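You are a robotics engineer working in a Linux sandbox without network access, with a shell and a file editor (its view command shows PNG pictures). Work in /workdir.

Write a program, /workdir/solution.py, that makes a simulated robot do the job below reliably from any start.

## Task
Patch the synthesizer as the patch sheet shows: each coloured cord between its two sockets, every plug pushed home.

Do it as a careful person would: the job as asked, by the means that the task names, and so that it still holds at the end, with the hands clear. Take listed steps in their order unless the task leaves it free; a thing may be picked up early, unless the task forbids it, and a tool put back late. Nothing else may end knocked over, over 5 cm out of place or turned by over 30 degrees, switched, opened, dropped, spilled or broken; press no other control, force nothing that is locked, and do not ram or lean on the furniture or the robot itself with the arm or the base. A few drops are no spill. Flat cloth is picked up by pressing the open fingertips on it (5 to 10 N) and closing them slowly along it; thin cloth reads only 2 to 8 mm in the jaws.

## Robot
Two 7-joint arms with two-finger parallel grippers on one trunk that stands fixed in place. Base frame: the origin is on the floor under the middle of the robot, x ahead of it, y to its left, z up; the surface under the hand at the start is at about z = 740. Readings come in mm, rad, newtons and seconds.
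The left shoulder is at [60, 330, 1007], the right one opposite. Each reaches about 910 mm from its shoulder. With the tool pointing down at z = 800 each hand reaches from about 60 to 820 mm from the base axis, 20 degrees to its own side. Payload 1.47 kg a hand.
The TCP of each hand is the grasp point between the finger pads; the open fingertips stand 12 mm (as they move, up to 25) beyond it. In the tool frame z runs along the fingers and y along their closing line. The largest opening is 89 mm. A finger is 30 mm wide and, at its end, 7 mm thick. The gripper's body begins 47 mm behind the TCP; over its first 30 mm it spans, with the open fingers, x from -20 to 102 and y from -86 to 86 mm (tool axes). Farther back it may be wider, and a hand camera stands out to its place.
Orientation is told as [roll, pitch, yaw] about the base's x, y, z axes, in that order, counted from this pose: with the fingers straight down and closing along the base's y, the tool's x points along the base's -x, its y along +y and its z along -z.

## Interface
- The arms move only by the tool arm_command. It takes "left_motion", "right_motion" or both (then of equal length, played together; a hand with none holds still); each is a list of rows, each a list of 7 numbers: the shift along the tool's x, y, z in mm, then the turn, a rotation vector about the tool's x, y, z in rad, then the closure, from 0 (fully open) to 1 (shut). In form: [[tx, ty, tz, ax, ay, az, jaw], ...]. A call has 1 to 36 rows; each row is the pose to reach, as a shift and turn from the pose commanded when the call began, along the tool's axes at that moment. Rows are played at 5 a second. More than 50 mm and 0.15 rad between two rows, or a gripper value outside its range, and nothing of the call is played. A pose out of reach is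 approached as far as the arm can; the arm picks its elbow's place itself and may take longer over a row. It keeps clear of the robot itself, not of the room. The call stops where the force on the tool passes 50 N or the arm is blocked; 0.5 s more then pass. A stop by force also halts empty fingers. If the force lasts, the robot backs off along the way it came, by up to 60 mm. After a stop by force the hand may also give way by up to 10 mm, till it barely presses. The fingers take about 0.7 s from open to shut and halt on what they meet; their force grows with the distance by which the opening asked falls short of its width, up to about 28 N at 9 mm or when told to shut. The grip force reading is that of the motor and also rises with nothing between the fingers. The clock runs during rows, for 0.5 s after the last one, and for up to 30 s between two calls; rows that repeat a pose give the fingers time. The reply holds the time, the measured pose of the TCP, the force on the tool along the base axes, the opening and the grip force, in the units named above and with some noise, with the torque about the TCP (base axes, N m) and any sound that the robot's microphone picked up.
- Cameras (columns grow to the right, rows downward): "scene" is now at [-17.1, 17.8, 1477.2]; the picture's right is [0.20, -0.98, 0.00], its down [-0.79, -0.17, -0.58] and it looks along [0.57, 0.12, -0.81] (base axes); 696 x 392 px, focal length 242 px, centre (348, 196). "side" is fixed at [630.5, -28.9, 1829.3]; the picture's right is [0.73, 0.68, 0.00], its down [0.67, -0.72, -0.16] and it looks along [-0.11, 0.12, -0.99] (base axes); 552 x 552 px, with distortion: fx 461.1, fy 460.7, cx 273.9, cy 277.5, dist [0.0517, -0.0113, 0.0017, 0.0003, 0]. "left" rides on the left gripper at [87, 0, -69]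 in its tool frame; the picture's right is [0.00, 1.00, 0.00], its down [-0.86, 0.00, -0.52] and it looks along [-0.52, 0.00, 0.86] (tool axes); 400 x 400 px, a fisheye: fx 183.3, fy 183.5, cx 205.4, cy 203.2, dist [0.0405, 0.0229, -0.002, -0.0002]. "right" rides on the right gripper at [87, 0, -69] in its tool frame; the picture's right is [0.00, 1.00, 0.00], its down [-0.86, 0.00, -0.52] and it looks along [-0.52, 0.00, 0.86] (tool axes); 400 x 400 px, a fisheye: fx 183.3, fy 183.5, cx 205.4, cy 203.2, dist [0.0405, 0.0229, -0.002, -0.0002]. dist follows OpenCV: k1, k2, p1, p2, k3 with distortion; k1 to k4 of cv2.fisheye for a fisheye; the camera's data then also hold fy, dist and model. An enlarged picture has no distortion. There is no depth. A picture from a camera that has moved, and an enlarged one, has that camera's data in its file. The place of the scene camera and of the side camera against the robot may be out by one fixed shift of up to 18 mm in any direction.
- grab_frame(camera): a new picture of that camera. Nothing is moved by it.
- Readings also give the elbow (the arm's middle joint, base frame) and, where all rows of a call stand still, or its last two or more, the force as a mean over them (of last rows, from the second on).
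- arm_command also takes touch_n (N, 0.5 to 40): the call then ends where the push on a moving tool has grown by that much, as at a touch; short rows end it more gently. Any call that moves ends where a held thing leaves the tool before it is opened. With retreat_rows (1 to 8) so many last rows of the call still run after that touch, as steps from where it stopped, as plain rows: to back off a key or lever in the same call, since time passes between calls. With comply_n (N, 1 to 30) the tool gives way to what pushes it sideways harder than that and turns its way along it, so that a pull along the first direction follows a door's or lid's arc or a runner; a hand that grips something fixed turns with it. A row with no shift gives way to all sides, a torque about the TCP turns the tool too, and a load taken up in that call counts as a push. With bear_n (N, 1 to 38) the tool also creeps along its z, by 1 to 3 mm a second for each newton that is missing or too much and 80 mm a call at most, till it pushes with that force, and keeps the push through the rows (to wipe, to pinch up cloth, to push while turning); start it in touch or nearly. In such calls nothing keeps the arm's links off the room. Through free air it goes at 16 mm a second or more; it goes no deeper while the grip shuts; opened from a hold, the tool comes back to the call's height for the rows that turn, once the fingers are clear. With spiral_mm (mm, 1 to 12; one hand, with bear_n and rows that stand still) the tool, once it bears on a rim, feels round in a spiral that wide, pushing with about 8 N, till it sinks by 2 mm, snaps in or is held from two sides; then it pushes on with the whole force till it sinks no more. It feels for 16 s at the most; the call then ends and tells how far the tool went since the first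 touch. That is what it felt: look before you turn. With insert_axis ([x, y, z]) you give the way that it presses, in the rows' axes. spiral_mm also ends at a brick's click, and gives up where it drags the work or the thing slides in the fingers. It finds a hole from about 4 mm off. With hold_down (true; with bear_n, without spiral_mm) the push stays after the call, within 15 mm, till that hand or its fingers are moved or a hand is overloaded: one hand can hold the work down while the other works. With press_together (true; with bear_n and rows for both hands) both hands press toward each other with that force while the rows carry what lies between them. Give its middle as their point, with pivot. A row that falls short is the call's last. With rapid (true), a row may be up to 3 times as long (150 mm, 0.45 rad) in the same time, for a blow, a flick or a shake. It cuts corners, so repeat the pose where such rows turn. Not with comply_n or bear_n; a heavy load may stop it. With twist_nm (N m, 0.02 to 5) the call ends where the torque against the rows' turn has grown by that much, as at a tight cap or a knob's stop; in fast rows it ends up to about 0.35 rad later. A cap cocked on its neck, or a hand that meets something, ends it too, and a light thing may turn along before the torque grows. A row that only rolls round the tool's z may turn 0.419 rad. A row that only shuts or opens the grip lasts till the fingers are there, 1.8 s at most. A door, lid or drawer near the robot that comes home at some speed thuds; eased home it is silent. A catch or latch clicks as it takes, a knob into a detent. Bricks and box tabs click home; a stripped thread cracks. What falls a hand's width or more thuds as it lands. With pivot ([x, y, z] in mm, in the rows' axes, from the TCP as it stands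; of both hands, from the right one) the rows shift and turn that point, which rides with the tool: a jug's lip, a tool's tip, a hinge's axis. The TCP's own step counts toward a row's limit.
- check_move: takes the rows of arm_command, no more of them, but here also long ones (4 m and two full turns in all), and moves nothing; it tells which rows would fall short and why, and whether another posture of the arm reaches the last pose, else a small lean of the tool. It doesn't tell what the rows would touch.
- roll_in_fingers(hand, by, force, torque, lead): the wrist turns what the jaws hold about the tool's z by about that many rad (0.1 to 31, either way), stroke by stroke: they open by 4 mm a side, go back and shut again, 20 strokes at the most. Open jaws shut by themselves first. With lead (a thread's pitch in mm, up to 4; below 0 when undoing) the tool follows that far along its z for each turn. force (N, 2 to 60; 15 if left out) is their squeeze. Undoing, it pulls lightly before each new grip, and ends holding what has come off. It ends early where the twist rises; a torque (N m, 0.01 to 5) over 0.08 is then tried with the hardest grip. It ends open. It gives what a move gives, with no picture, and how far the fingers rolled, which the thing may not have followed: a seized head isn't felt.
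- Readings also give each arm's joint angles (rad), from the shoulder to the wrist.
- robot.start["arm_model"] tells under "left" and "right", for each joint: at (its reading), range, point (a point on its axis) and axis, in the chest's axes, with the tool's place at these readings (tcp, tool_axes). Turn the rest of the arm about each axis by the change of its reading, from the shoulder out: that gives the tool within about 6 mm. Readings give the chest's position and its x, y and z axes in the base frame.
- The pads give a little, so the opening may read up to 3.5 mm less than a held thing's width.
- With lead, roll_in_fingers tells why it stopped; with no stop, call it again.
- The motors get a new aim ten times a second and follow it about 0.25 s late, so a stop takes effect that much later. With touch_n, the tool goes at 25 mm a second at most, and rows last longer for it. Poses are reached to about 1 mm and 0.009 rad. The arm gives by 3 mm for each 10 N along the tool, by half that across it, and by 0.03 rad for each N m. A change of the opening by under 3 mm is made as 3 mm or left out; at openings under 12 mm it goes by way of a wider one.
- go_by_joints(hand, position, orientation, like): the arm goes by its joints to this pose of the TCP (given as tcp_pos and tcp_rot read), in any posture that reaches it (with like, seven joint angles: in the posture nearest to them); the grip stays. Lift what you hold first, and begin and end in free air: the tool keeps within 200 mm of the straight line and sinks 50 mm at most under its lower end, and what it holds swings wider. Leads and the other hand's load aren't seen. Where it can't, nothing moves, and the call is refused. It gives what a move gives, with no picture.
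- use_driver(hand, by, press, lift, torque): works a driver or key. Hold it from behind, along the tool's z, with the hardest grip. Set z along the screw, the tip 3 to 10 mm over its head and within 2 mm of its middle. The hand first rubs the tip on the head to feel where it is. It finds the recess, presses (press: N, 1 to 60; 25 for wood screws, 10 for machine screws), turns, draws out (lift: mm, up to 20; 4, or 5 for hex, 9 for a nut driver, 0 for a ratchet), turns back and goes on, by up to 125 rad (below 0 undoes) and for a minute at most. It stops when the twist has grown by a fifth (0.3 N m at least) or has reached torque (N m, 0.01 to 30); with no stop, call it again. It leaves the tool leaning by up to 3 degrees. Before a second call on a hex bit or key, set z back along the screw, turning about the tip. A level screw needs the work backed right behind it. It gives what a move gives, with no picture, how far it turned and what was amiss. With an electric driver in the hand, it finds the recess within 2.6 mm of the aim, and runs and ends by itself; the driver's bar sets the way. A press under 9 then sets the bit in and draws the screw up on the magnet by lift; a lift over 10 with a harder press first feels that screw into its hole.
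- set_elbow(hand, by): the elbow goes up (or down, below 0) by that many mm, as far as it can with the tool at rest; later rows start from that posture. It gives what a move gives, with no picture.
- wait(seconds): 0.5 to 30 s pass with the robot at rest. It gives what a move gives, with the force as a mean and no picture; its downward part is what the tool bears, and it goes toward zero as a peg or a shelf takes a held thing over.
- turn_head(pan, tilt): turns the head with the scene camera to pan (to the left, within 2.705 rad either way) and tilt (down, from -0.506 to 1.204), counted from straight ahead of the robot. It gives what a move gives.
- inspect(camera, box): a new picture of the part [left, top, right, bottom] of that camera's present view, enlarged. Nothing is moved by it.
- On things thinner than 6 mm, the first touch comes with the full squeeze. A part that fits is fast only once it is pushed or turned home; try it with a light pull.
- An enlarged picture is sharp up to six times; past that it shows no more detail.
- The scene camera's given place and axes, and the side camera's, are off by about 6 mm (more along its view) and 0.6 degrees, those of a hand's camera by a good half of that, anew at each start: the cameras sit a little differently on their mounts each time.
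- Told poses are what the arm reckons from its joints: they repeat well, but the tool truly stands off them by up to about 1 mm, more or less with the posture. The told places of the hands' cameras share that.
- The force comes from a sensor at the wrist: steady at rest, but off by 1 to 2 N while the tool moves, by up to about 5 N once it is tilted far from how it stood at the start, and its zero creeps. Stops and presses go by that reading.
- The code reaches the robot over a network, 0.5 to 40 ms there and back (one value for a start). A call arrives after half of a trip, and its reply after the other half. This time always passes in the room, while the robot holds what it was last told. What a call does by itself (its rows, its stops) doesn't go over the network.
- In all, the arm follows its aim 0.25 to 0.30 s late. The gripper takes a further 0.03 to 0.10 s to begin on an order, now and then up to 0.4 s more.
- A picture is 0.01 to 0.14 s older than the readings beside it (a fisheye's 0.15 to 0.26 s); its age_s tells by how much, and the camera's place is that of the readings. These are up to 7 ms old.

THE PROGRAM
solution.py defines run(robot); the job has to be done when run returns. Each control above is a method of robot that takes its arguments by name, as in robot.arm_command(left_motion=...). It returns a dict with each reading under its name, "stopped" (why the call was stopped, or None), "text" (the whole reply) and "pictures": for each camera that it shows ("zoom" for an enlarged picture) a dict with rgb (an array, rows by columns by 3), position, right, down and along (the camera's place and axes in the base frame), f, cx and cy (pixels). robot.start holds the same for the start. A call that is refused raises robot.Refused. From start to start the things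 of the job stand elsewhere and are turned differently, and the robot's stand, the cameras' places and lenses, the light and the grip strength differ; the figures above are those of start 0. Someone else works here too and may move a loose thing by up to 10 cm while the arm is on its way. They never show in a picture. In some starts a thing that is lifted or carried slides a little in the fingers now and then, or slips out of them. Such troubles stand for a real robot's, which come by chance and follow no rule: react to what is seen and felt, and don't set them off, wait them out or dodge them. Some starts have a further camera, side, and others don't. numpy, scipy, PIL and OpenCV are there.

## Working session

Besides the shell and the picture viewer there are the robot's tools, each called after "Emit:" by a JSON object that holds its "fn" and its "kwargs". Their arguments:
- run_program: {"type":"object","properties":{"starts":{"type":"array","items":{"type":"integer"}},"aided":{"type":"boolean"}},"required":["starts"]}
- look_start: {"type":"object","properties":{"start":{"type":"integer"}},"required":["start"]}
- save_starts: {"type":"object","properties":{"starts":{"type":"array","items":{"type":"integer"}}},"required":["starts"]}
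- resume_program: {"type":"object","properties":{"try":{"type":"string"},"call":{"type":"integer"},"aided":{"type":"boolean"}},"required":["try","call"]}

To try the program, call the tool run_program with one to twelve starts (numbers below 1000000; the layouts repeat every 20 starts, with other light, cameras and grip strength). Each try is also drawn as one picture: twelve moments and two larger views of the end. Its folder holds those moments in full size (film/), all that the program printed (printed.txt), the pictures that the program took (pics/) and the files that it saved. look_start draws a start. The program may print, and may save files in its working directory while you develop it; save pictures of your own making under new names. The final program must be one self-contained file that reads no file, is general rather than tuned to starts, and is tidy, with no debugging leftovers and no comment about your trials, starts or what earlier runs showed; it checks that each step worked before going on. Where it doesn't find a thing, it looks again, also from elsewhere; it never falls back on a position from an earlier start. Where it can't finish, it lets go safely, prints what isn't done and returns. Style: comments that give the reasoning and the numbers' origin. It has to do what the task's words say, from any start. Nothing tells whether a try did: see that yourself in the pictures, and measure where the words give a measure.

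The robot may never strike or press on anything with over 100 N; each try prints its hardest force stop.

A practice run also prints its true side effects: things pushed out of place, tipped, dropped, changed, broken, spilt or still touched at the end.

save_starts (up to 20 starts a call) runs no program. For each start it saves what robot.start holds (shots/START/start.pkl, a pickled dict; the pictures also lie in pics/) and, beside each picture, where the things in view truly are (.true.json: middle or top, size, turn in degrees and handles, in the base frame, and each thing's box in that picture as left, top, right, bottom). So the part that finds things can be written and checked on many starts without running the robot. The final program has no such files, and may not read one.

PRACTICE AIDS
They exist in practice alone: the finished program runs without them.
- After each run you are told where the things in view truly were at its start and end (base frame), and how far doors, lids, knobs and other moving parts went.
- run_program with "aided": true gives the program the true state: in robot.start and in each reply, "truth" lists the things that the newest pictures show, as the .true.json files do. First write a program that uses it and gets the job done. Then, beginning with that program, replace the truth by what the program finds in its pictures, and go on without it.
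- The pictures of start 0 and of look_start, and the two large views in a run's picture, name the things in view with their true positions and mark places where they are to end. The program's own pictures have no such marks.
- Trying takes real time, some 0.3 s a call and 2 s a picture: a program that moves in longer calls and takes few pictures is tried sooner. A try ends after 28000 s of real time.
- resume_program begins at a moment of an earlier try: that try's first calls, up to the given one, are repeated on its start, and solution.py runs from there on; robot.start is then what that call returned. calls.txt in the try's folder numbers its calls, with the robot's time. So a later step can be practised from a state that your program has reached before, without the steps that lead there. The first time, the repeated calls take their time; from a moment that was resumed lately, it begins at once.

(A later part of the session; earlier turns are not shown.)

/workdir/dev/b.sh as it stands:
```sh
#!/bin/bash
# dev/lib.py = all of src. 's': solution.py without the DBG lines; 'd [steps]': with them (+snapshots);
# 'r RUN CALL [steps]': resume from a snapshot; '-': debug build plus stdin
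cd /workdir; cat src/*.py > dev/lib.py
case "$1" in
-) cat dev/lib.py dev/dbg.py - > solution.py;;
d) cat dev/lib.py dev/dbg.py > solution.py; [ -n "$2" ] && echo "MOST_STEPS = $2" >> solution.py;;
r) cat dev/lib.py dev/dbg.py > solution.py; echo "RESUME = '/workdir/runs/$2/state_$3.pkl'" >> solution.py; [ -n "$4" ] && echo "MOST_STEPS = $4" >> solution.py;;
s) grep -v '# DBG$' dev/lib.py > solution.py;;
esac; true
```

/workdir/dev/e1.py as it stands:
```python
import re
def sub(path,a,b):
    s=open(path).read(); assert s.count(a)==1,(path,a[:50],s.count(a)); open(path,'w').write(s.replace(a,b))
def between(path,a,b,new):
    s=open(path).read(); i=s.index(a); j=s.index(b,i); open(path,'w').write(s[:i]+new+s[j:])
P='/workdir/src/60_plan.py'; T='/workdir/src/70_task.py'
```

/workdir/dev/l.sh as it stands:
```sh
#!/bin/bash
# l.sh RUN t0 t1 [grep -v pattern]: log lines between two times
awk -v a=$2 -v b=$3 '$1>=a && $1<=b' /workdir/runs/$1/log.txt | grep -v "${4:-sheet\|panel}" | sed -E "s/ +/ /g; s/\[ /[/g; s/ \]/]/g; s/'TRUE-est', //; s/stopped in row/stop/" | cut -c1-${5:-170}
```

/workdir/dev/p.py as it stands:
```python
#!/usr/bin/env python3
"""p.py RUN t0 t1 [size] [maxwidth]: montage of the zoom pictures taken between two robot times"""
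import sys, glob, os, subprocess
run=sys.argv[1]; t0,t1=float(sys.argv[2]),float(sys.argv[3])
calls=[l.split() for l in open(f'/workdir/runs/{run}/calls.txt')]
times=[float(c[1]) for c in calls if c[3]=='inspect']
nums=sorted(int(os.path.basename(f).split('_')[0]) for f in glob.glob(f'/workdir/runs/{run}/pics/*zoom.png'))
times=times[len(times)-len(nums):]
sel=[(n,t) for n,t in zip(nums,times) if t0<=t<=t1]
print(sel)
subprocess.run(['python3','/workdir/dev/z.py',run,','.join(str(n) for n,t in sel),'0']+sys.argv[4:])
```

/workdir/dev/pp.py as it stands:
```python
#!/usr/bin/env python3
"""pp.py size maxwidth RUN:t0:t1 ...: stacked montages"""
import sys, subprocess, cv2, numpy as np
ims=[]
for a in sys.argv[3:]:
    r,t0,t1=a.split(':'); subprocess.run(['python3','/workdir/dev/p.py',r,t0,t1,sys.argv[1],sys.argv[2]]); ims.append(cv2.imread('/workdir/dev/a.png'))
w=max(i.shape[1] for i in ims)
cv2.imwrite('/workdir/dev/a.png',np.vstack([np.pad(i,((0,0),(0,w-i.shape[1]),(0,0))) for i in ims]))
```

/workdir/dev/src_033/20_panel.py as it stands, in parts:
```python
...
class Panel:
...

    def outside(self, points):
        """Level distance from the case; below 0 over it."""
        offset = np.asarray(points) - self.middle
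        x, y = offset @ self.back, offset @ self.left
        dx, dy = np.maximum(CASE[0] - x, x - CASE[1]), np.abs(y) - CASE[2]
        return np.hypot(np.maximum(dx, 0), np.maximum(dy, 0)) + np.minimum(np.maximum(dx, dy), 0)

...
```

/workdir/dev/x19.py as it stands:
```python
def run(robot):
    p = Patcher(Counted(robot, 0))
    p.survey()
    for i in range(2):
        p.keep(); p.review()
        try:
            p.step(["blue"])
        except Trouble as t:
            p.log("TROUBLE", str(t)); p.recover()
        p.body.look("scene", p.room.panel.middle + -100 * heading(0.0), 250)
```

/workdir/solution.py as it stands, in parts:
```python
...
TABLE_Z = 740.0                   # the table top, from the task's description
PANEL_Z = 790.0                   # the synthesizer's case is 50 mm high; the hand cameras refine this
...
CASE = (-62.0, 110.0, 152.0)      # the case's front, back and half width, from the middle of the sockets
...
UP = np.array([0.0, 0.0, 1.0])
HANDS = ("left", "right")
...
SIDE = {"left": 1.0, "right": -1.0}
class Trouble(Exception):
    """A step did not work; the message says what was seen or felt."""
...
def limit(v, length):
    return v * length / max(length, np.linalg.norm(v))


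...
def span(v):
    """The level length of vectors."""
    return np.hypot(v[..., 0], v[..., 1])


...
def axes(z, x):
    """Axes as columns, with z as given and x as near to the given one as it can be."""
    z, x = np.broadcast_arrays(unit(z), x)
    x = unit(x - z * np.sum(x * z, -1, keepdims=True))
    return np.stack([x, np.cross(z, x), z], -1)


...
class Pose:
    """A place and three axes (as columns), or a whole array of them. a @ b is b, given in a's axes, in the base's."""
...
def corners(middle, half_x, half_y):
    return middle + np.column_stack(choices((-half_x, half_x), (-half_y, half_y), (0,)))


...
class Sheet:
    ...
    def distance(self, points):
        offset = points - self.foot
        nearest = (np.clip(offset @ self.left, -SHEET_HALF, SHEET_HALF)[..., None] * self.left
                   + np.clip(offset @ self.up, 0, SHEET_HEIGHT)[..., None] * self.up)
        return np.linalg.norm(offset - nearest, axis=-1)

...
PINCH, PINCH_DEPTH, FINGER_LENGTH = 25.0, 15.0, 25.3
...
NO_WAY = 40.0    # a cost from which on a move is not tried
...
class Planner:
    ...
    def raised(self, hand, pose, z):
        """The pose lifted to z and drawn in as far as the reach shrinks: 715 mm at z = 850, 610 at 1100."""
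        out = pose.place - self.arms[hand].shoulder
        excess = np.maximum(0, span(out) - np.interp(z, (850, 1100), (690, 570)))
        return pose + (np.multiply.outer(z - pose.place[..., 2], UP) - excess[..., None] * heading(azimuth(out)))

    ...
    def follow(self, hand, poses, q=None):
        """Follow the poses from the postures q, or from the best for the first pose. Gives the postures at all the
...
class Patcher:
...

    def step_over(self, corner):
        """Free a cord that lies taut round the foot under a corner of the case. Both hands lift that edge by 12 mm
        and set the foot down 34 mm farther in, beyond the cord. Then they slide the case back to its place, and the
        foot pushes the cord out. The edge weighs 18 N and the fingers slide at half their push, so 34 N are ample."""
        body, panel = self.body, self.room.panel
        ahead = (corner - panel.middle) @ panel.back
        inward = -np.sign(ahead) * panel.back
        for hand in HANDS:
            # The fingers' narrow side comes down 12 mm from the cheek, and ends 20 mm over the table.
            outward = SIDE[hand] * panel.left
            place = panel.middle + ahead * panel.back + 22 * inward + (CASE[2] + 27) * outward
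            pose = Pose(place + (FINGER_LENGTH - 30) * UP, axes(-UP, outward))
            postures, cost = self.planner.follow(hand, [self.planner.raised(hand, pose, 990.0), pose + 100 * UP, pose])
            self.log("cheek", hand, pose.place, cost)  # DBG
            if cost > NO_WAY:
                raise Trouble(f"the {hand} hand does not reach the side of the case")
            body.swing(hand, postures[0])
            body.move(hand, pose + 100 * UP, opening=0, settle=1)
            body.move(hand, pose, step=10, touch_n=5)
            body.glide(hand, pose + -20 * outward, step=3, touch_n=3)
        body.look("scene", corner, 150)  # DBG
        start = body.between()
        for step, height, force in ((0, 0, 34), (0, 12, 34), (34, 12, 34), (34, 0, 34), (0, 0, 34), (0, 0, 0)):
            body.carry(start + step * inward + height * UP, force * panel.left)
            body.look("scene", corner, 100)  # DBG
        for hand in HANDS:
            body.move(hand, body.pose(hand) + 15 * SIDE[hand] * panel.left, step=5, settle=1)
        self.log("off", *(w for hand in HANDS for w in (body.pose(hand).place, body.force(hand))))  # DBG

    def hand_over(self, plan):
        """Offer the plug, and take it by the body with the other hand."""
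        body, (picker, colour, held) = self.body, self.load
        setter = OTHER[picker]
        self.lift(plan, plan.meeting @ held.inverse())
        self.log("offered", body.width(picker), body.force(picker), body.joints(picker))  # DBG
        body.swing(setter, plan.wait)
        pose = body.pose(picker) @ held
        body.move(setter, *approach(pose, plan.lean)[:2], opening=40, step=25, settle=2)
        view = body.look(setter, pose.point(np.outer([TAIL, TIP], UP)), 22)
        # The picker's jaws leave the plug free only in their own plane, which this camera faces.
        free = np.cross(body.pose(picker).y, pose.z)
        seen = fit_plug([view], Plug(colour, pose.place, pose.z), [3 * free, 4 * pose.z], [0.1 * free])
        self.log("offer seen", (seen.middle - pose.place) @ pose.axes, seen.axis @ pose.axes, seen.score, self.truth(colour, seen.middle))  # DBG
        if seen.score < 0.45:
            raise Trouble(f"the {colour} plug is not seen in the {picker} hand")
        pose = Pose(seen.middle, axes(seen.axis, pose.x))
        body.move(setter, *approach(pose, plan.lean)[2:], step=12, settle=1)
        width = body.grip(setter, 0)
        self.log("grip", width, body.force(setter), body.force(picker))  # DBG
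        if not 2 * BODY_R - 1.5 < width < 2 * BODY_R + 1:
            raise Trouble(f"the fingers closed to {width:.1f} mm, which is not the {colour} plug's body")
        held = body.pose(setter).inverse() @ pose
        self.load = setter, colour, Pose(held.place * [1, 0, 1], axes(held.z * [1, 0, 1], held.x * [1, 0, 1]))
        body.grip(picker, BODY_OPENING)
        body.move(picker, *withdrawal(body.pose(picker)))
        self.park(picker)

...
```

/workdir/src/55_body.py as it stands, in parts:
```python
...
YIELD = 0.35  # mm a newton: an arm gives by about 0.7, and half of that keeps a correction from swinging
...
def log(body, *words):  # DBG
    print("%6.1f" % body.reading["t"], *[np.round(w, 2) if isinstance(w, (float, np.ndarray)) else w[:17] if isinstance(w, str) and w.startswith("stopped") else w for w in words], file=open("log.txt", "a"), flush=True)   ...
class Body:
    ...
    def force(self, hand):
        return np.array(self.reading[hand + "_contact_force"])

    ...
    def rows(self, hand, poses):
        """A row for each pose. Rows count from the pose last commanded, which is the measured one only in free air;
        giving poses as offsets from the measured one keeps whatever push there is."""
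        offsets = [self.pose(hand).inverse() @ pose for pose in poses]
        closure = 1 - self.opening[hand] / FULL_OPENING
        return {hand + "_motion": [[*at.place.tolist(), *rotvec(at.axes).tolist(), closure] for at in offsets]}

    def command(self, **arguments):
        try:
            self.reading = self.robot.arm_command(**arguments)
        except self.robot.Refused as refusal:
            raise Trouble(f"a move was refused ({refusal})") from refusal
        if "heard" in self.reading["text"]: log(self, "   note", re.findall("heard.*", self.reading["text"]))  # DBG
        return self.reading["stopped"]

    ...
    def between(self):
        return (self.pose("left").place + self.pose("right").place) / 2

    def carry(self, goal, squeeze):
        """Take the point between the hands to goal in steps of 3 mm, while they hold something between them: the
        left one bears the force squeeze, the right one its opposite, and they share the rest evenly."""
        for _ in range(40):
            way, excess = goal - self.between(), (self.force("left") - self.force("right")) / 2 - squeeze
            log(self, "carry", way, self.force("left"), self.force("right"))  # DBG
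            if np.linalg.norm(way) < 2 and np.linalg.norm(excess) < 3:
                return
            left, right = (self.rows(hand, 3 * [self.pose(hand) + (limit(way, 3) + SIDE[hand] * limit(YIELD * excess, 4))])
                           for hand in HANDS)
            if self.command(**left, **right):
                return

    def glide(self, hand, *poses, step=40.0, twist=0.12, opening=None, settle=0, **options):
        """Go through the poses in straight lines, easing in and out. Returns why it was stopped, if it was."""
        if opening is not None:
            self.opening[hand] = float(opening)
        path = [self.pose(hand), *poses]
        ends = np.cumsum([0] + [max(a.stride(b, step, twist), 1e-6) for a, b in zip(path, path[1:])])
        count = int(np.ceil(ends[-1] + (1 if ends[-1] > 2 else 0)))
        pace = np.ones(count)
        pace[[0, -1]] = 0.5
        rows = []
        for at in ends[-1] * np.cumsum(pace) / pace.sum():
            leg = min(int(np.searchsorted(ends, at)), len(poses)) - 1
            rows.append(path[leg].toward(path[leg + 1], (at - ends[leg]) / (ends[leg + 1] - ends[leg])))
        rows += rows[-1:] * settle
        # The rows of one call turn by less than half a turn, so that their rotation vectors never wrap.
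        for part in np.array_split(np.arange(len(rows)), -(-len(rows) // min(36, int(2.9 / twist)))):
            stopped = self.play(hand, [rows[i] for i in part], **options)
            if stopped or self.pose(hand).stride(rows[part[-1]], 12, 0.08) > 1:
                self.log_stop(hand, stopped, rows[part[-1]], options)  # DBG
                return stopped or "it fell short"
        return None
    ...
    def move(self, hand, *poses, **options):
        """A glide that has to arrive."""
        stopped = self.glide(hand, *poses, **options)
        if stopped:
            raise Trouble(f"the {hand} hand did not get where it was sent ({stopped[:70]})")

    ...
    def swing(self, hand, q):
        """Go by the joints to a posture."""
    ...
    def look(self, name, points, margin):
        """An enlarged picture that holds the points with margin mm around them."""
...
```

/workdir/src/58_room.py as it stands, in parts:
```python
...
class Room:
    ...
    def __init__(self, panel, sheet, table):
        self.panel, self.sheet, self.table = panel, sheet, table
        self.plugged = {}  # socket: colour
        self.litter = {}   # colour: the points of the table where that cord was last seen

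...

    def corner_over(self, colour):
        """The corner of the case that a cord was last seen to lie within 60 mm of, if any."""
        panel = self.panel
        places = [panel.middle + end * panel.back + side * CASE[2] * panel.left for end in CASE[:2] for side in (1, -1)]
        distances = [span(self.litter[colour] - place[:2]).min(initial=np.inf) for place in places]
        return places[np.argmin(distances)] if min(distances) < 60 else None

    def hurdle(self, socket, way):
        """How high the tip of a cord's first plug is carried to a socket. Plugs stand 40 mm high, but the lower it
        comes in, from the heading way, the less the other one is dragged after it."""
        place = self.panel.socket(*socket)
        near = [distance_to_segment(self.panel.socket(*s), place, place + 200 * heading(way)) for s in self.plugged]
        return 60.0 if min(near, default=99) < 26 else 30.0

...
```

View /workdir/dev/a.png

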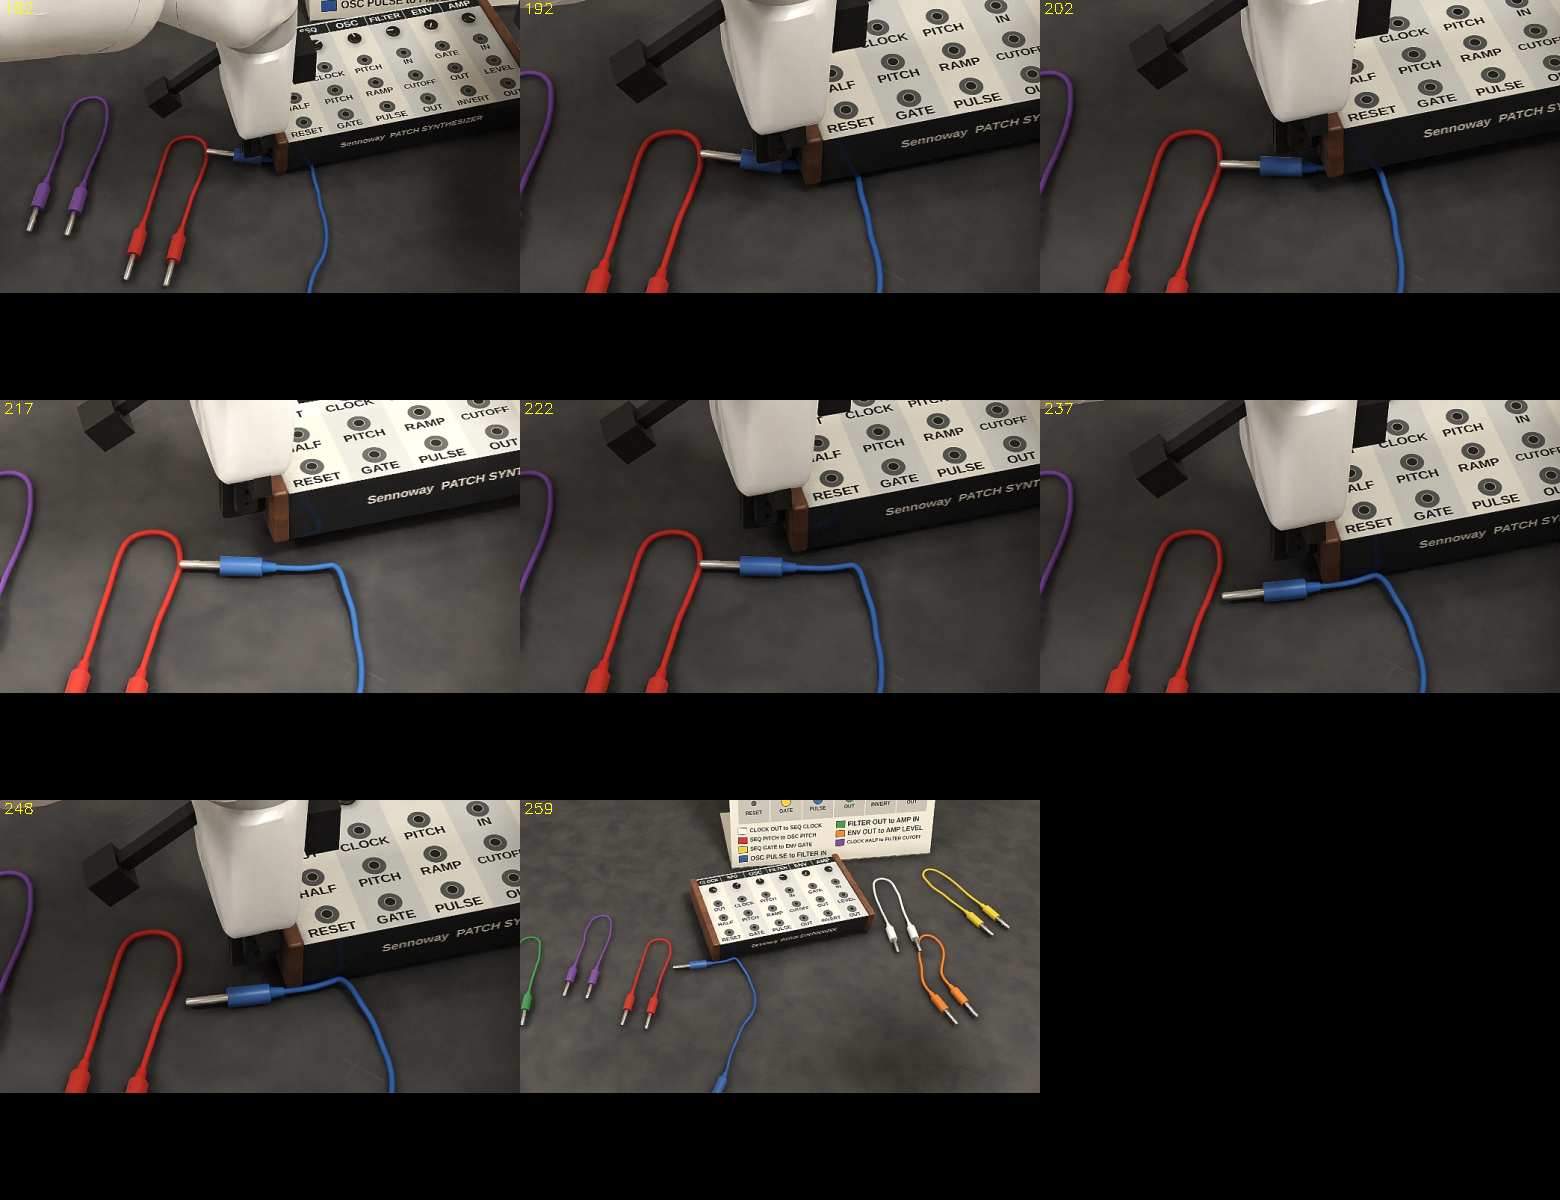

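```bash
cd /workdir; cat > /tmp/e.py <<'E'
exec(open('/workdir/dev/e1.py').read())
B='/workdir/src/55_body.py'; R='/workdir/src/58_room.py'
between(B, "    def carry(self", "    def glide(self", '''    def carry(self, goal, squeeze):
        """Take the point between the hands to goal in steps of 3 mm, while they hold something between them: the
        left one bears the force squeeze, the right one its opposite, and they share the rest evenly. They move only
        with a good hold, and go no lower once the thing rests."""
        for _ in range(40):
            left, right = (self.force(hand) for hand in HANDS)
            way, excess = goal - self.between(), (left - right) / 2 - squeeze
            way[2] = max(way[2], YIELD * (left + right)[2])
            log(self, "carry", way, left, right, self.reading["stopped"] and " " + self.reading["stopped"])  # DBG
            if np.linalg.norm(way) < 2 and np.linalg.norm(excess) < 3:
                return
            shift, give = limit(way, 3) * (np.linalg.norm(excess) < 10), limit(YIELD * excess, 4)
            self.command(**self.rows("left", 3 * [self.pose("left") + (shift + give)]),
                         **self.rows("right", 3 * [self.pose("right") + (shift - give)]))

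''')
sub('/workdir/src/20_panel.py', '''    def outside(self, points):''', '''    def corners(self):
        """The corners of the case's face: front left and right, back left and right."""
        return np.array([self.middle + end * self.back + side * CASE[2] * self.left
                         for end in CASE[:2] for side in (1, -1)])

    def outside(self, points):''')
between(R, '    def corner_over(self', '    def hurdle', '''    def corner_over(self, colour):
        """The corner of the case that a cord was last seen to lie within 60 mm of, or None."""
        distances = span(self.panel.corners()[:, None, :2] - self.litter[colour]).min(1, initial=np.inf)
        return self.panel.corners()[distances.argmin()] if distances.min() < 60 else None

    def leeway(self):
        """How far the case is from the sheet's foot."""
        return self.sheet.distance(np.linspace(*self.panel.corners()[2:], 9) + (TABLE_Z - PANEL_Z) * UP).min()

''')
sub(R, '''        self.plugged = {}  # socket: colour
''', '''        self.home = panel.middle
        self.plugged = {}  # socket: colour
''')
between(T, "    def step_over(self, corner):", "    def hand_over(self, plan):", '''    def step_over(self, corner):
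        """Free a cord that lies taut round the foot under a corner of the case. Both hands lift that edge by 12 mm
        and set it down up to 50 mm farther in, beyond the cord. Then they slide the case back to its place, and the
        foot pushes the cord out. The edge weighs 18 N and the fingers slide at half their push, so 34 N are ample."""
        body, room, panel = self.body, self.room, self.room.panel
        ahead = (corner - panel.middle) @ panel.back
        inward = -np.sign(ahead) * panel.back
        for hand in HANDS:
            # The fingers' narrow side comes down 12 mm from the cheek, and ends 20 mm over the table.
            outward = SIDE[hand] * panel.left
            place = panel.middle + ahead * panel.back + 22 * inward + (CASE[2] + 27) * outward
            pose = Pose(place + (FINGER_LENGTH - 30) * UP, axes(-UP, outward))
            postures, cost = self.planner.follow(hand, [self.planner.raised(hand, pose, 990.0), pose + 100 * UP, pose])
            self.log("cheek", hand, pose.place, cost, room.leeway())  # DBG
            if cost > NO_WAY:
                raise Trouble(f"the {hand} hand does not reach the side of the case")
            body.swing(hand, postures[0])
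            body.move(hand, pose + 100 * UP, opening=0, settle=1)
            body.move(hand, pose, step=10, touch_n=5)
            body.glide(hand, pose + -20 * outward, step=3, touch_n=3)
        body.look("scene", corner, 150)  # DBG
        start = body.between()
        beyond = start + (min(50, room.leeway() - 6) if ahead < 0 else 50) * inward
        for goal in (start, start + 12 * UP, beyond + 12 * UP, beyond, start + room.home - panel.middle):
            body.carry(goal, 34 * panel.left)
            body.look("scene", corner, 100)  # DBG
        body.carry(body.between(), 0)
        for hand in HANDS:
            body.move(hand, body.pose(hand) + 15 * SIDE[hand] * panel.left, step=5, settle=1)

''')
E
python3 /tmp/e.py; dev/b.sh - < dev/x19.py; python3 -c "import ast;ast.parse(open('/workdir/solution.py').read())"
```

```text
(no output)
```

Emit:
{"fn": "run_program", "kwargs": {"starts": [19,39]}}

```text
start 19: the program ran to its end; ended at 407 s after 263 calls; force stops 0; side effects: none; picture: runs/039_start19/film.png
truly, at the start (base frame, mm): white patch cord middle [761.0, -357.0, 743.0]; white patch plug middle [658.0, -342.0, 747.0], turned -87.0 degrees; white patch plug middle [659.0, -381.0, 747.0], turned -87.0 degrees; red patch cord middle [602.0, 94.0, 743.0]; red patch plug middle [505.0, 132.0, 747.0], turned -100.0 degrees; red patch plug middle [498.0, 93.0, 747.0], turned -100.0 degrees; yellow patch cord middle [793.0, -482.0, 743.0]; yellow patch plug middle [693.0, -510.0, 747.0], turned -64.0 degrees; yellow patch plug middle [711.0, -545.0, 747.0], turned -64.0 degrees; blue patch cord middle [596.0, -47.0, 743.0]; blue patch plug middle [508.0, 8.0, 747.0], turned -109.0 degrees; blue patch plug middle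 [492.0, -28.0, 747.0], turned -113.0 degrees; green patch cord middle [608.0, 325.0, 743.0]; green patch plug middle [505.0, 343.0, 747.0], turned -88.0 degrees; green patch plug middle [506.0, 303.0, 747.0], turned -88.0 degrees; orange patch cord middle [607.0, -399.0, 743.0]
truly, at the end (base frame, mm): white patch cord middle [761.0, -357.0, 743.0]; white patch plug middle [658.0, -342.0, 747.0], turned -87.0 degrees; white patch plug middle [659.0, -381.0, 747.0], turned -87.0 degrees; red patch cord middle [602.0, 94.0, 743.0]; red patch plug middle [505.0, 132.0, 747.0], turned -100.0 degrees; red patch plug middle [498.0, 93.0, 747.0], turned -100.0 degrees; yellow patch cord middle [793.0, -482.0, 743.0]; yellow patch plug middle [693.0, -510.0, 747.0], turned -64.0 degrees; yellow patch plug middle [711.0, -545.0, 747.0], turned -64.0 degrees; blue patch cord middle [502.0, -54.0, 744.0]; blue patch plug middle [586.0, 20.0, 747.0], turned -178.0 degrees; blue patch plug middle [352.0, 10.0, 747.0], turned -129.0 degrees; green patch cord middle [608.0, 325.0, 743.0]; green patch plug middle [505.0, 343.0, 747.0], turned -88.0 degrees; green patch plug middle [506.0, 303.0, 747.0], turned -88.0 degrees; orange patch cord middle [607.0, -399.0, 743.0]

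start 39: the program ran to its end; ended at 398 s after 255 calls; force stops 0; side effects: none; picture: runs/039_start39/film.png
truly, at the start (base frame, mm): white patch cord middle [761.0, -357.0, 743.0]; white patch plug middle [658.0, -342.0, 747.0], turned -87.0 degrees; white patch plug middle [659.0, -381.0, 747.0], turned -87.0 degrees; red patch cord middle [602.0, 94.0, 743.0]; red patch plug middle [505.0, 132.0, 747.0], turned -100.0 degrees; red patch plug middle [498.0, 93.0, 747.0], turned -100.0 degrees; yellow patch cord middle [793.0, -482.0, 743.0]; yellow patch plug middle [693.0, -510.0, 747.0], turned -64.0 degrees; yellow patch plug middle [711.0, -545.0, 747.0], turned -64.0 degrees; blue patch cord middle [596.0, -47.0, 743.0]; blue patch plug middle [508.0, 8.0, 747.0], turned -109.0 degrees; blue patch plug middle [492.0, -28.0, 747.0], turned -113.0 degrees; green patch cord middle [608.0, 325.0, 743.0]; green patch plug middle [505.0, 343.0, 747.0], turned -88.0 degrees; green patch plug middle [506.0, 303.0, 747.0], turned -88.0 degrees; orange patch cord middle [607.0, -399.0, 743.0]
truly, at the end (base frame, mm): white patch cord middle [761.0, -357.0, 743.0]; white patch plug middle [658.0, -342.0, 747.0], turned -87.0 degrees; white patch plug middle [659.0, -381.0, 747.0], turned -87.0 degrees; red patch cord middle [602.0, 94.0, 743.0]; red patch plug middle [505.0, 132.0, 747.0], turned -100.0 degrees; red patch plug middle [498.0, 93.0, 747.0], turned -100.0 degrees; yellow patch cord middle [793.0, -482.0, 743.0]; yellow patch plug middle [693.0, -510.0, 747.0], turned -64.0 degrees; yellow patch plug middle [711.0, -545.0, 747.0], turned -64.0 degrees; blue patch cord middle [502.0, -58.0, 746.0]; blue patch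 plug middle [582.0, 20.0, 747.0], turned -179.0 degrees; blue patch plug middle [356.0, 9.0, 747.0], turned -131.0 degrees; green patch cord middle [608.0, 325.0, 743.0]; green patch plug middle [505.0, 343.0, 747.0], turned -88.0 degrees; green patch plug middle [506.0, 303.0, 747.0], turned -88.0 degrees; orange patch cord middle [607.0, -399.0, 743.0]
```

```bash
cd /workdir; for r in 039_start19 039_start39; do dev/l.sh $r 40 420 'nudge\|carry' 130 | cut -c1-120; done; grep carry runs/039_start19/log.txt | grep -v None | cut -c1-250; python3 dev/pp.py 330 1650 039_start19:100:200 039_start19:260:420
```

```text
 40.1 examine [492.45 -28.91 746.72] [-0.92 0.39 0.] 1.0 moved [-0.19 -1. -0.28] None
 40.1 plan (2, 2) c7.6 [0. -0. -1.] [440. -75. 1020.] 150.0 0.45 0.0 0.0 30.0 tw 0.0
 45.3 down stop 7 [-0.18 0.08 -0.2] [-0.3 0.1 0.2]
 46.5 pinch 6.1 [0. 0.1 0.3]
 55.8 stop left 9 [424. -25.6 962.8] [5.98 4.7 -45.42] [1. -0.1 -0.9] row 16 (left hand): the force on the tool changed 
 67.9 stop left 5 [333. -18.8 793.2] [83.62 0.42 12.9] [1.3 0. 0.4] row 13 (left hand): the force on the tool changed by
 67.9 taut [333. -18.8 793.2] [1.3 0. 0.4]
 70.0 stop left 4 [333.5 -19.3 787.8] [0.5 -0.5 22.5] [0. 0.4 1.1] row 4 (left hand): the force on the tool changed by a
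 81.5 cheek left [594.38 12.8 785.3] 4.27 50.73
 93.6 cheek right [695.41 -330.65 785.3] 4.27 50.73
 180.7 TROUBLE the blue plug could not be carried off
 206.1 ---- call 129
 206.1 track 0.83 6.03
 206.1 scan b(609,26,86|0.97) b(426,-16,129|0.88)
 206.1 PLAN blue (2, 2) left c71.7 f1
 213.5 examine [426.17 -17.35 747.18] [-0.63 0.78 -0.03] 1.0 moved [-0.08 -1.11 0.18] None
 213.5 plan (2, 2) c9.5 [-0.06 0.08 -1.] [380. -75. 1020.] 150.0 -0.45 0.0 0.0 30.0 tw 0.0
 218.9 down stop 7 [0.76 0.03 -0.37] [-0.1 0.2 0.9]
 220.1 pinch 6.5 [-0.4 0.3 0.8]
 227.5 stop left 9 [378.2 8.4 915.9] [21.69 18.86 -122.78] [3.2 -0.1 -2.4] row 13 (left hand): the force on the tool cha
 235.0 stop left 5 [338. 7.7 805.4] [145.53 -15.49 23.73] [2.9 -0.2 0.] row 6 (left hand): the force on the tool changed
 235.0 taut [338. 7.7 805.4] [2.9 -0.2 0.]
 237.8 stop left 4 [337.3 7.5 782.3] [-0.7 -0.2 15.63] [1.2 0.2 0.4] row 7 (left hand): the force on the tool changed by
 249.6 cheek left [601.46 14.53 785.3] 4.27 55.6
 261.5 cheek right [688.48 -332.73 785.3] 4.27 55.6
 382.1 TROUBLE the blue plug could not be carried off
 44.0 down stop 7 [0.26 0.08 0.2] [-0.1 0.3 0.5]
 45.1 pinch 6.5 [0.1 0.2 0.1]
 54.4 stop left 9 [424.7 -24.1 963.1] [7.12 5.51 -45.72] [0.9 0.1 -1.2] row 16 (left hand): the force on the tool change
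 66.3 stop left 5 [334.1 -18.6 794.2] [85.06 0.09 13.9] [0.9 0.3 0.2] row 13 (left hand): the force on the tool changed 
 66.3 taut [334.1 -18.6 794.2] [0.9 0.3 0.2]
 68.5 stop left 4 [335. -19.5 789.4] [0.9 -0.9 24.1] [0.6 0.4 0.3] row 4 (left hand): the force on the tool changed by a
 80.8 cheek left [595.12 13.41 785.3] 4.27 51.13
 93.7 cheek right [695.2 -330.32 785.3] 4.27 51.13
 182.7 TROUBLE the blue plug could not be carried off
 208.7 ---- call 131
 208.7 track 0.82 3.59
 208.7 scan b(612,28,88|0.93) b(431,-14,130|0.89)
 208.7 PLAN blue (2, 2) left c71.7 f1
 216.0 examine [429.74 -15.4 747.55] [-0.65 0.76 -0.01] 1.0 moved [-1.5 -1.06 0.55] None
 216.0 plan (2, 2) c9.3 [-0.06 0.08 -1.] [380. -75. 1020.] 150.0 -0.45 0.0 0.0 30.0 tw 0.0
 221.4 down stop 7 [0.21 -0.29 0.03] [0.1 -0.2 0.1]
 222.8 pinch 6.5 [0.1 -0.1 -0.1]
 230.1 stop left 9 [381.5 10.6 913.8] [22.07 19.68 -126.1] [3.7 -0.9 -2.6] row 12 (left hand): the force on the tool cha
 237.4 stop left 5 [342.1 10.1 805.3] [146.29 -16.44 23.63] [3.4 -0.4 -0.5] row 6 (left hand): the force on the tool cha
 237.4 taut [342.1 10.1 805.3] [3.4 -0.4 -0.5]
 240.2 stop left 4 [342. 9.6 783.1] [-0.1 -0.5 16.43] [1.6 -0.5 -0.1] row 7 (left hand): the force on the tool changed b
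 252.7 cheek left [602.52 14.98 785.3] 4.27 54.8
 265.4 cheek right [689.64 -332.26 785.3] 4.27 54.8
 372.8 TROUBLE the blue plug could not be carried off
 104.4 carry [0.   0.   0.03] [0.1 0.5 0.3] [ 0.8 -0.9 -0.2]  stopped in row 8 (right hand): the force on the tool changed by as much as was asked; the commanded pose now lies on the row's line, as far along as the tool got
 272.4 carry [0.   0.   0.24] [-0.2  0.5  0.5] [ 0.4 -0.6  0.2]  stopped in row 8 (right hand): the force on the tool changed by as much as was asked; the commanded pose now lies on the row's line, as far along as the tool got
 305.8 carry [14.76  5.26  0.  ] [-0.9  1.5  0.2] [ 0.4 -0.8 -0.2]  stopped in row 3 (right hand): the arm was blocked; the commanded pose is now the measured one
 321.6 carry [-0.19  2.26  0.32] [-1.1  1.1  1. ] [ 0.7 -0.7 -0.1]  stopped in row 3 (right hand): the arm was blocked; the commanded pose is now the measured one
 333.8 carry [-0.19  2.01  0.66] [-1.1  2.   1.8] [ 1.  -1.4  0.1]  stopped in row 3 (right hand): the arm was blocked; the commanded pose is now the measured one
[(68, 104.5), (78, 113.8), (86, 120.9), (106, 139.7), (111, 144.4), (134, 166.7)]
[(191, 272.4), (202, 283.0), (209, 290.0), (253, 338.5), (260, 344.4), (282, 367.9), (302, 406.9)]
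```

View /workdir/dev/a.png

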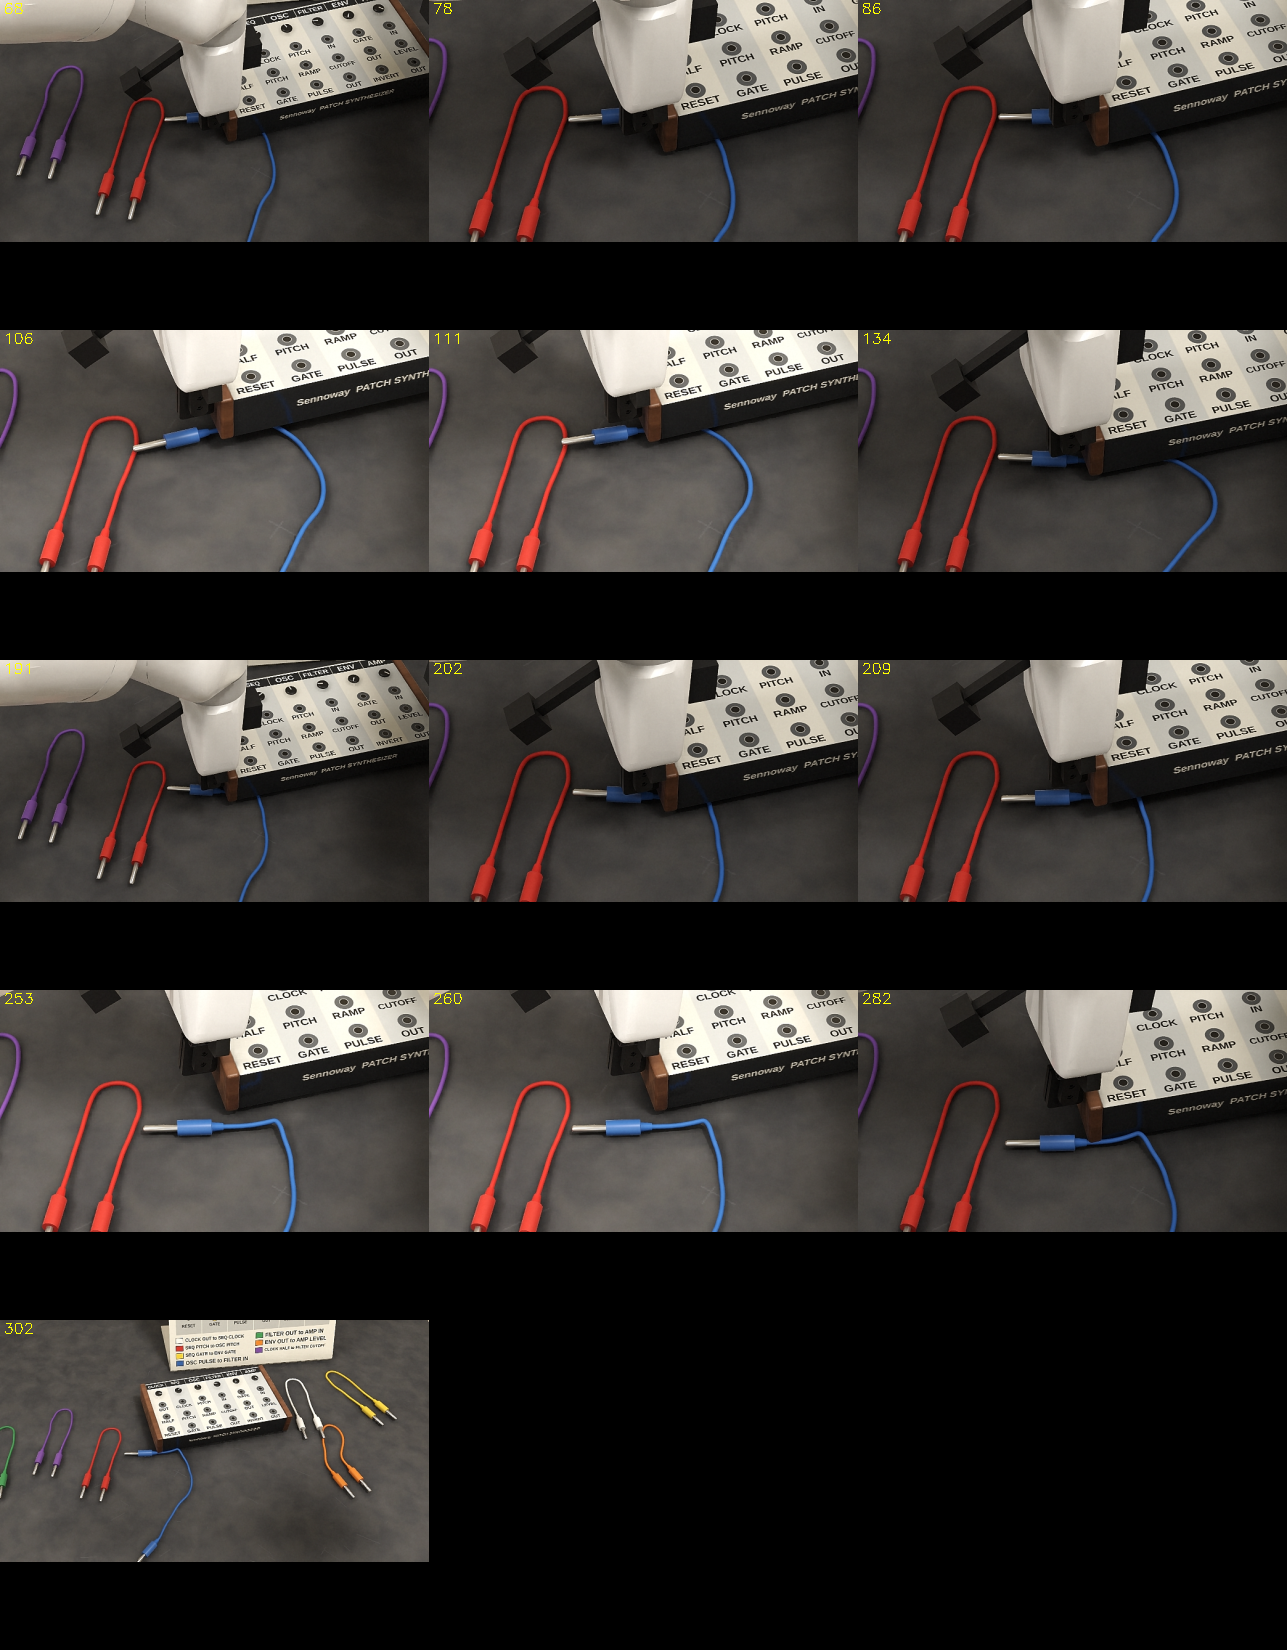

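```bash
cd /workdir; cat > /tmp/e.py <<'E'
exec(open('/workdir/dev/e1.py').read())
sub(T, "(start, start + 12 * UP, beyond + 12 * UP, beyond,", "(start, start + 18 * UP, beyond + 18 * UP, beyond,")
sub(T, "body.carry(goal, 34 * panel.left)", "body.carry(goal, 28 * panel.left)")
sub(T, "lift that edge by 12 mm", "lift that edge by 18 mm")
sub(T, "The edge weighs 18 N and the fingers slide at half their push, so 34 N are ample.", "The edge weighs 20 N and the fingers slide at half their push, so 28 N will do.")
E
python3 /tmp/e.py; dev/b.sh - < dev/x19.py; python3 -c "import ast;ast.parse(open('/workdir/solution.py').read())"
```

```text
(no output)
```

Emit:
{"fn": "run_program", "kwargs": {"starts": [19,39]}}

```text
start 19: the program ran to its end; ended at 310 s after 181 calls; force stops 0; side effects: none; picture: runs/040_start19/film.png
truly, at the start (base frame, mm): white patch cord middle [761.0, -357.0, 743.0]; white patch plug middle [658.0, -342.0, 747.0], turned -87.0 degrees; white patch plug middle [659.0, -381.0, 747.0], turned -87.0 degrees; red patch cord middle [602.0, 94.0, 743.0]; red patch plug middle [505.0, 132.0, 747.0], turned -100.0 degrees; red patch plug middle [498.0, 93.0, 747.0], turned -100.0 degrees; yellow patch cord middle [793.0, -482.0, 743.0]; yellow patch plug middle [693.0, -510.0, 747.0], turned -64.0 degrees; yellow patch plug middle [711.0, -545.0, 747.0], turned -64.0 degrees; blue patch cord middle [596.0, -47.0, 743.0]; blue patch plug middle [508.0, 8.0, 747.0], turned -109.0 degrees; blue patch plug middle [492.0, -28.0, 747.0], turned -113.0 degrees; green patch cord middle [608.0, 325.0, 743.0]; green patch plug middle [505.0, 343.0, 747.0], turned -88.0 degrees; green patch plug middle [506.0, 303.0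, 747.0], turned -88.0 degrees; orange patch cord middle [607.0, -399.0, 743.0]
truly, at the end (base frame, mm): white patch cord middle [761.0, -357.0, 743.0]; white patch plug middle [658.0, -342.0, 747.0], turned -87.0 degrees; white patch plug middle [659.0, -381.0, 747.0], turned -87.0 degrees; red patch cord middle [602.0, 94.0, 743.0]; red patch plug middle [505.0, 132.0, 747.0], turned -100.0 degrees; red patch plug middle [498.0, 93.0, 747.0], turned -100.0 degrees; yellow patch cord middle [793.0, -482.0, 743.0]; yellow patch plug middle [693.0, -510.0, 747.0], turned -64.0 degrees; yellow patch plug middle [711.0, -545.0, 747.0], turned -64.0 degrees; blue patch cord middle [559.0, -183.0, 807.0]; blue patch plug middle [470.0, -129.0, 747.0], turned 44.0 degrees; blue patch plug middle [641.0, -137.0, 795.0], turned 62.0 degrees; green patch cord middle [608.0, 325.0, 743.0]; green patch plug middle [505.0, 343.0, 747.0], turned -88.0 degrees; green patch plug middle [506.0, 303.0, 747.0], turned -88.0 degrees; orange patch cord middle [607.0, -399.0, 743.0]

start 39: the program ran to its end; ended at 303 s after 177 calls; force stops 0; side effects: none; picture: runs/040_start39/film.png
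truly, at the start (base frame, mm): white patch cord middle [761.0, -357.0, 743.0]; white patch plug middle [658.0, -342.0, 747.0], turned -87.0 degrees; white patch plug middle [659.0, -381.0, 747.0], turned -87.0 degrees; red patch cord middle [602.0, 94.0, 743.0]; red patch plug middle [505.0, 132.0, 747.0], turned -100.0 degrees; red patch plug middle [498.0, 93.0, 747.0], turned -100.0 degrees; yellow patch cord middle [793.0, -482.0, 743.0]; yellow patch plug middle [693.0, -510.0, 747.0], turned -64.0 degrees; yellow patch plug middle [711.0, -545.0, 747.0], turned -64.0 degrees; blue patch cord middle [596.0, -47.0, 743.0]; blue patch plug middle [508.0, 8.0, 747.0], turned -109.0 degrees; blue patch plug middle [492.0, -28.0, 747.0], turned -113.0 degrees; green patch cord middle [608.0, 325.0, 743.0]; green patch plug middle [505.0, 343.0, 747.0], turned -88.0 degrees; green patch plug middle [506.0, 303.0, 747.0], turned -88.0 degrees; orange patch cord middle [607.0, -399.0, 743.0]
truly, at the end (base frame, mm): white patch cord middle [761.0, -357.0, 743.0]; white patch plug middle [658.0, -342.0, 747.0], turned -87.0 degrees; white patch plug middle [659.0, -381.0, 747.0], turned -87.0 degrees; red patch cord middle [602.0, 94.0, 743.0]; red patch plug middle [505.0, 132.0, 747.0], turned -100.0 degrees; red patch plug middle [498.0, 93.0, 747.0], turned -100.0 degrees; yellow patch cord middle [793.0, -482.0, 743.0]; yellow patch plug middle [693.0, -510.0, 747.0], turned -64.0 degrees; yellow patch plug middle [711.0, -545.0, 747.0], turned -64.0 degrees; blue patch cord middle [537.0, -143.0, 815.0]; blue patch plug middle [408.0, -97.0, 747.0], turned 64.0 degrees; blue patch plug middle [642.0, -136.0, 795.0], turned 129.0 degrees; green patch cord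 middle [608.0, 325.0, 743.0]; green patch plug middle [505.0, 343.0, 747.0], turned -88.0 degrees; green patch plug middle [506.0, 303.0, 747.0], turned -88.0 degrees; orange patch cord middle [607.0, -399.0, 743.0]
```

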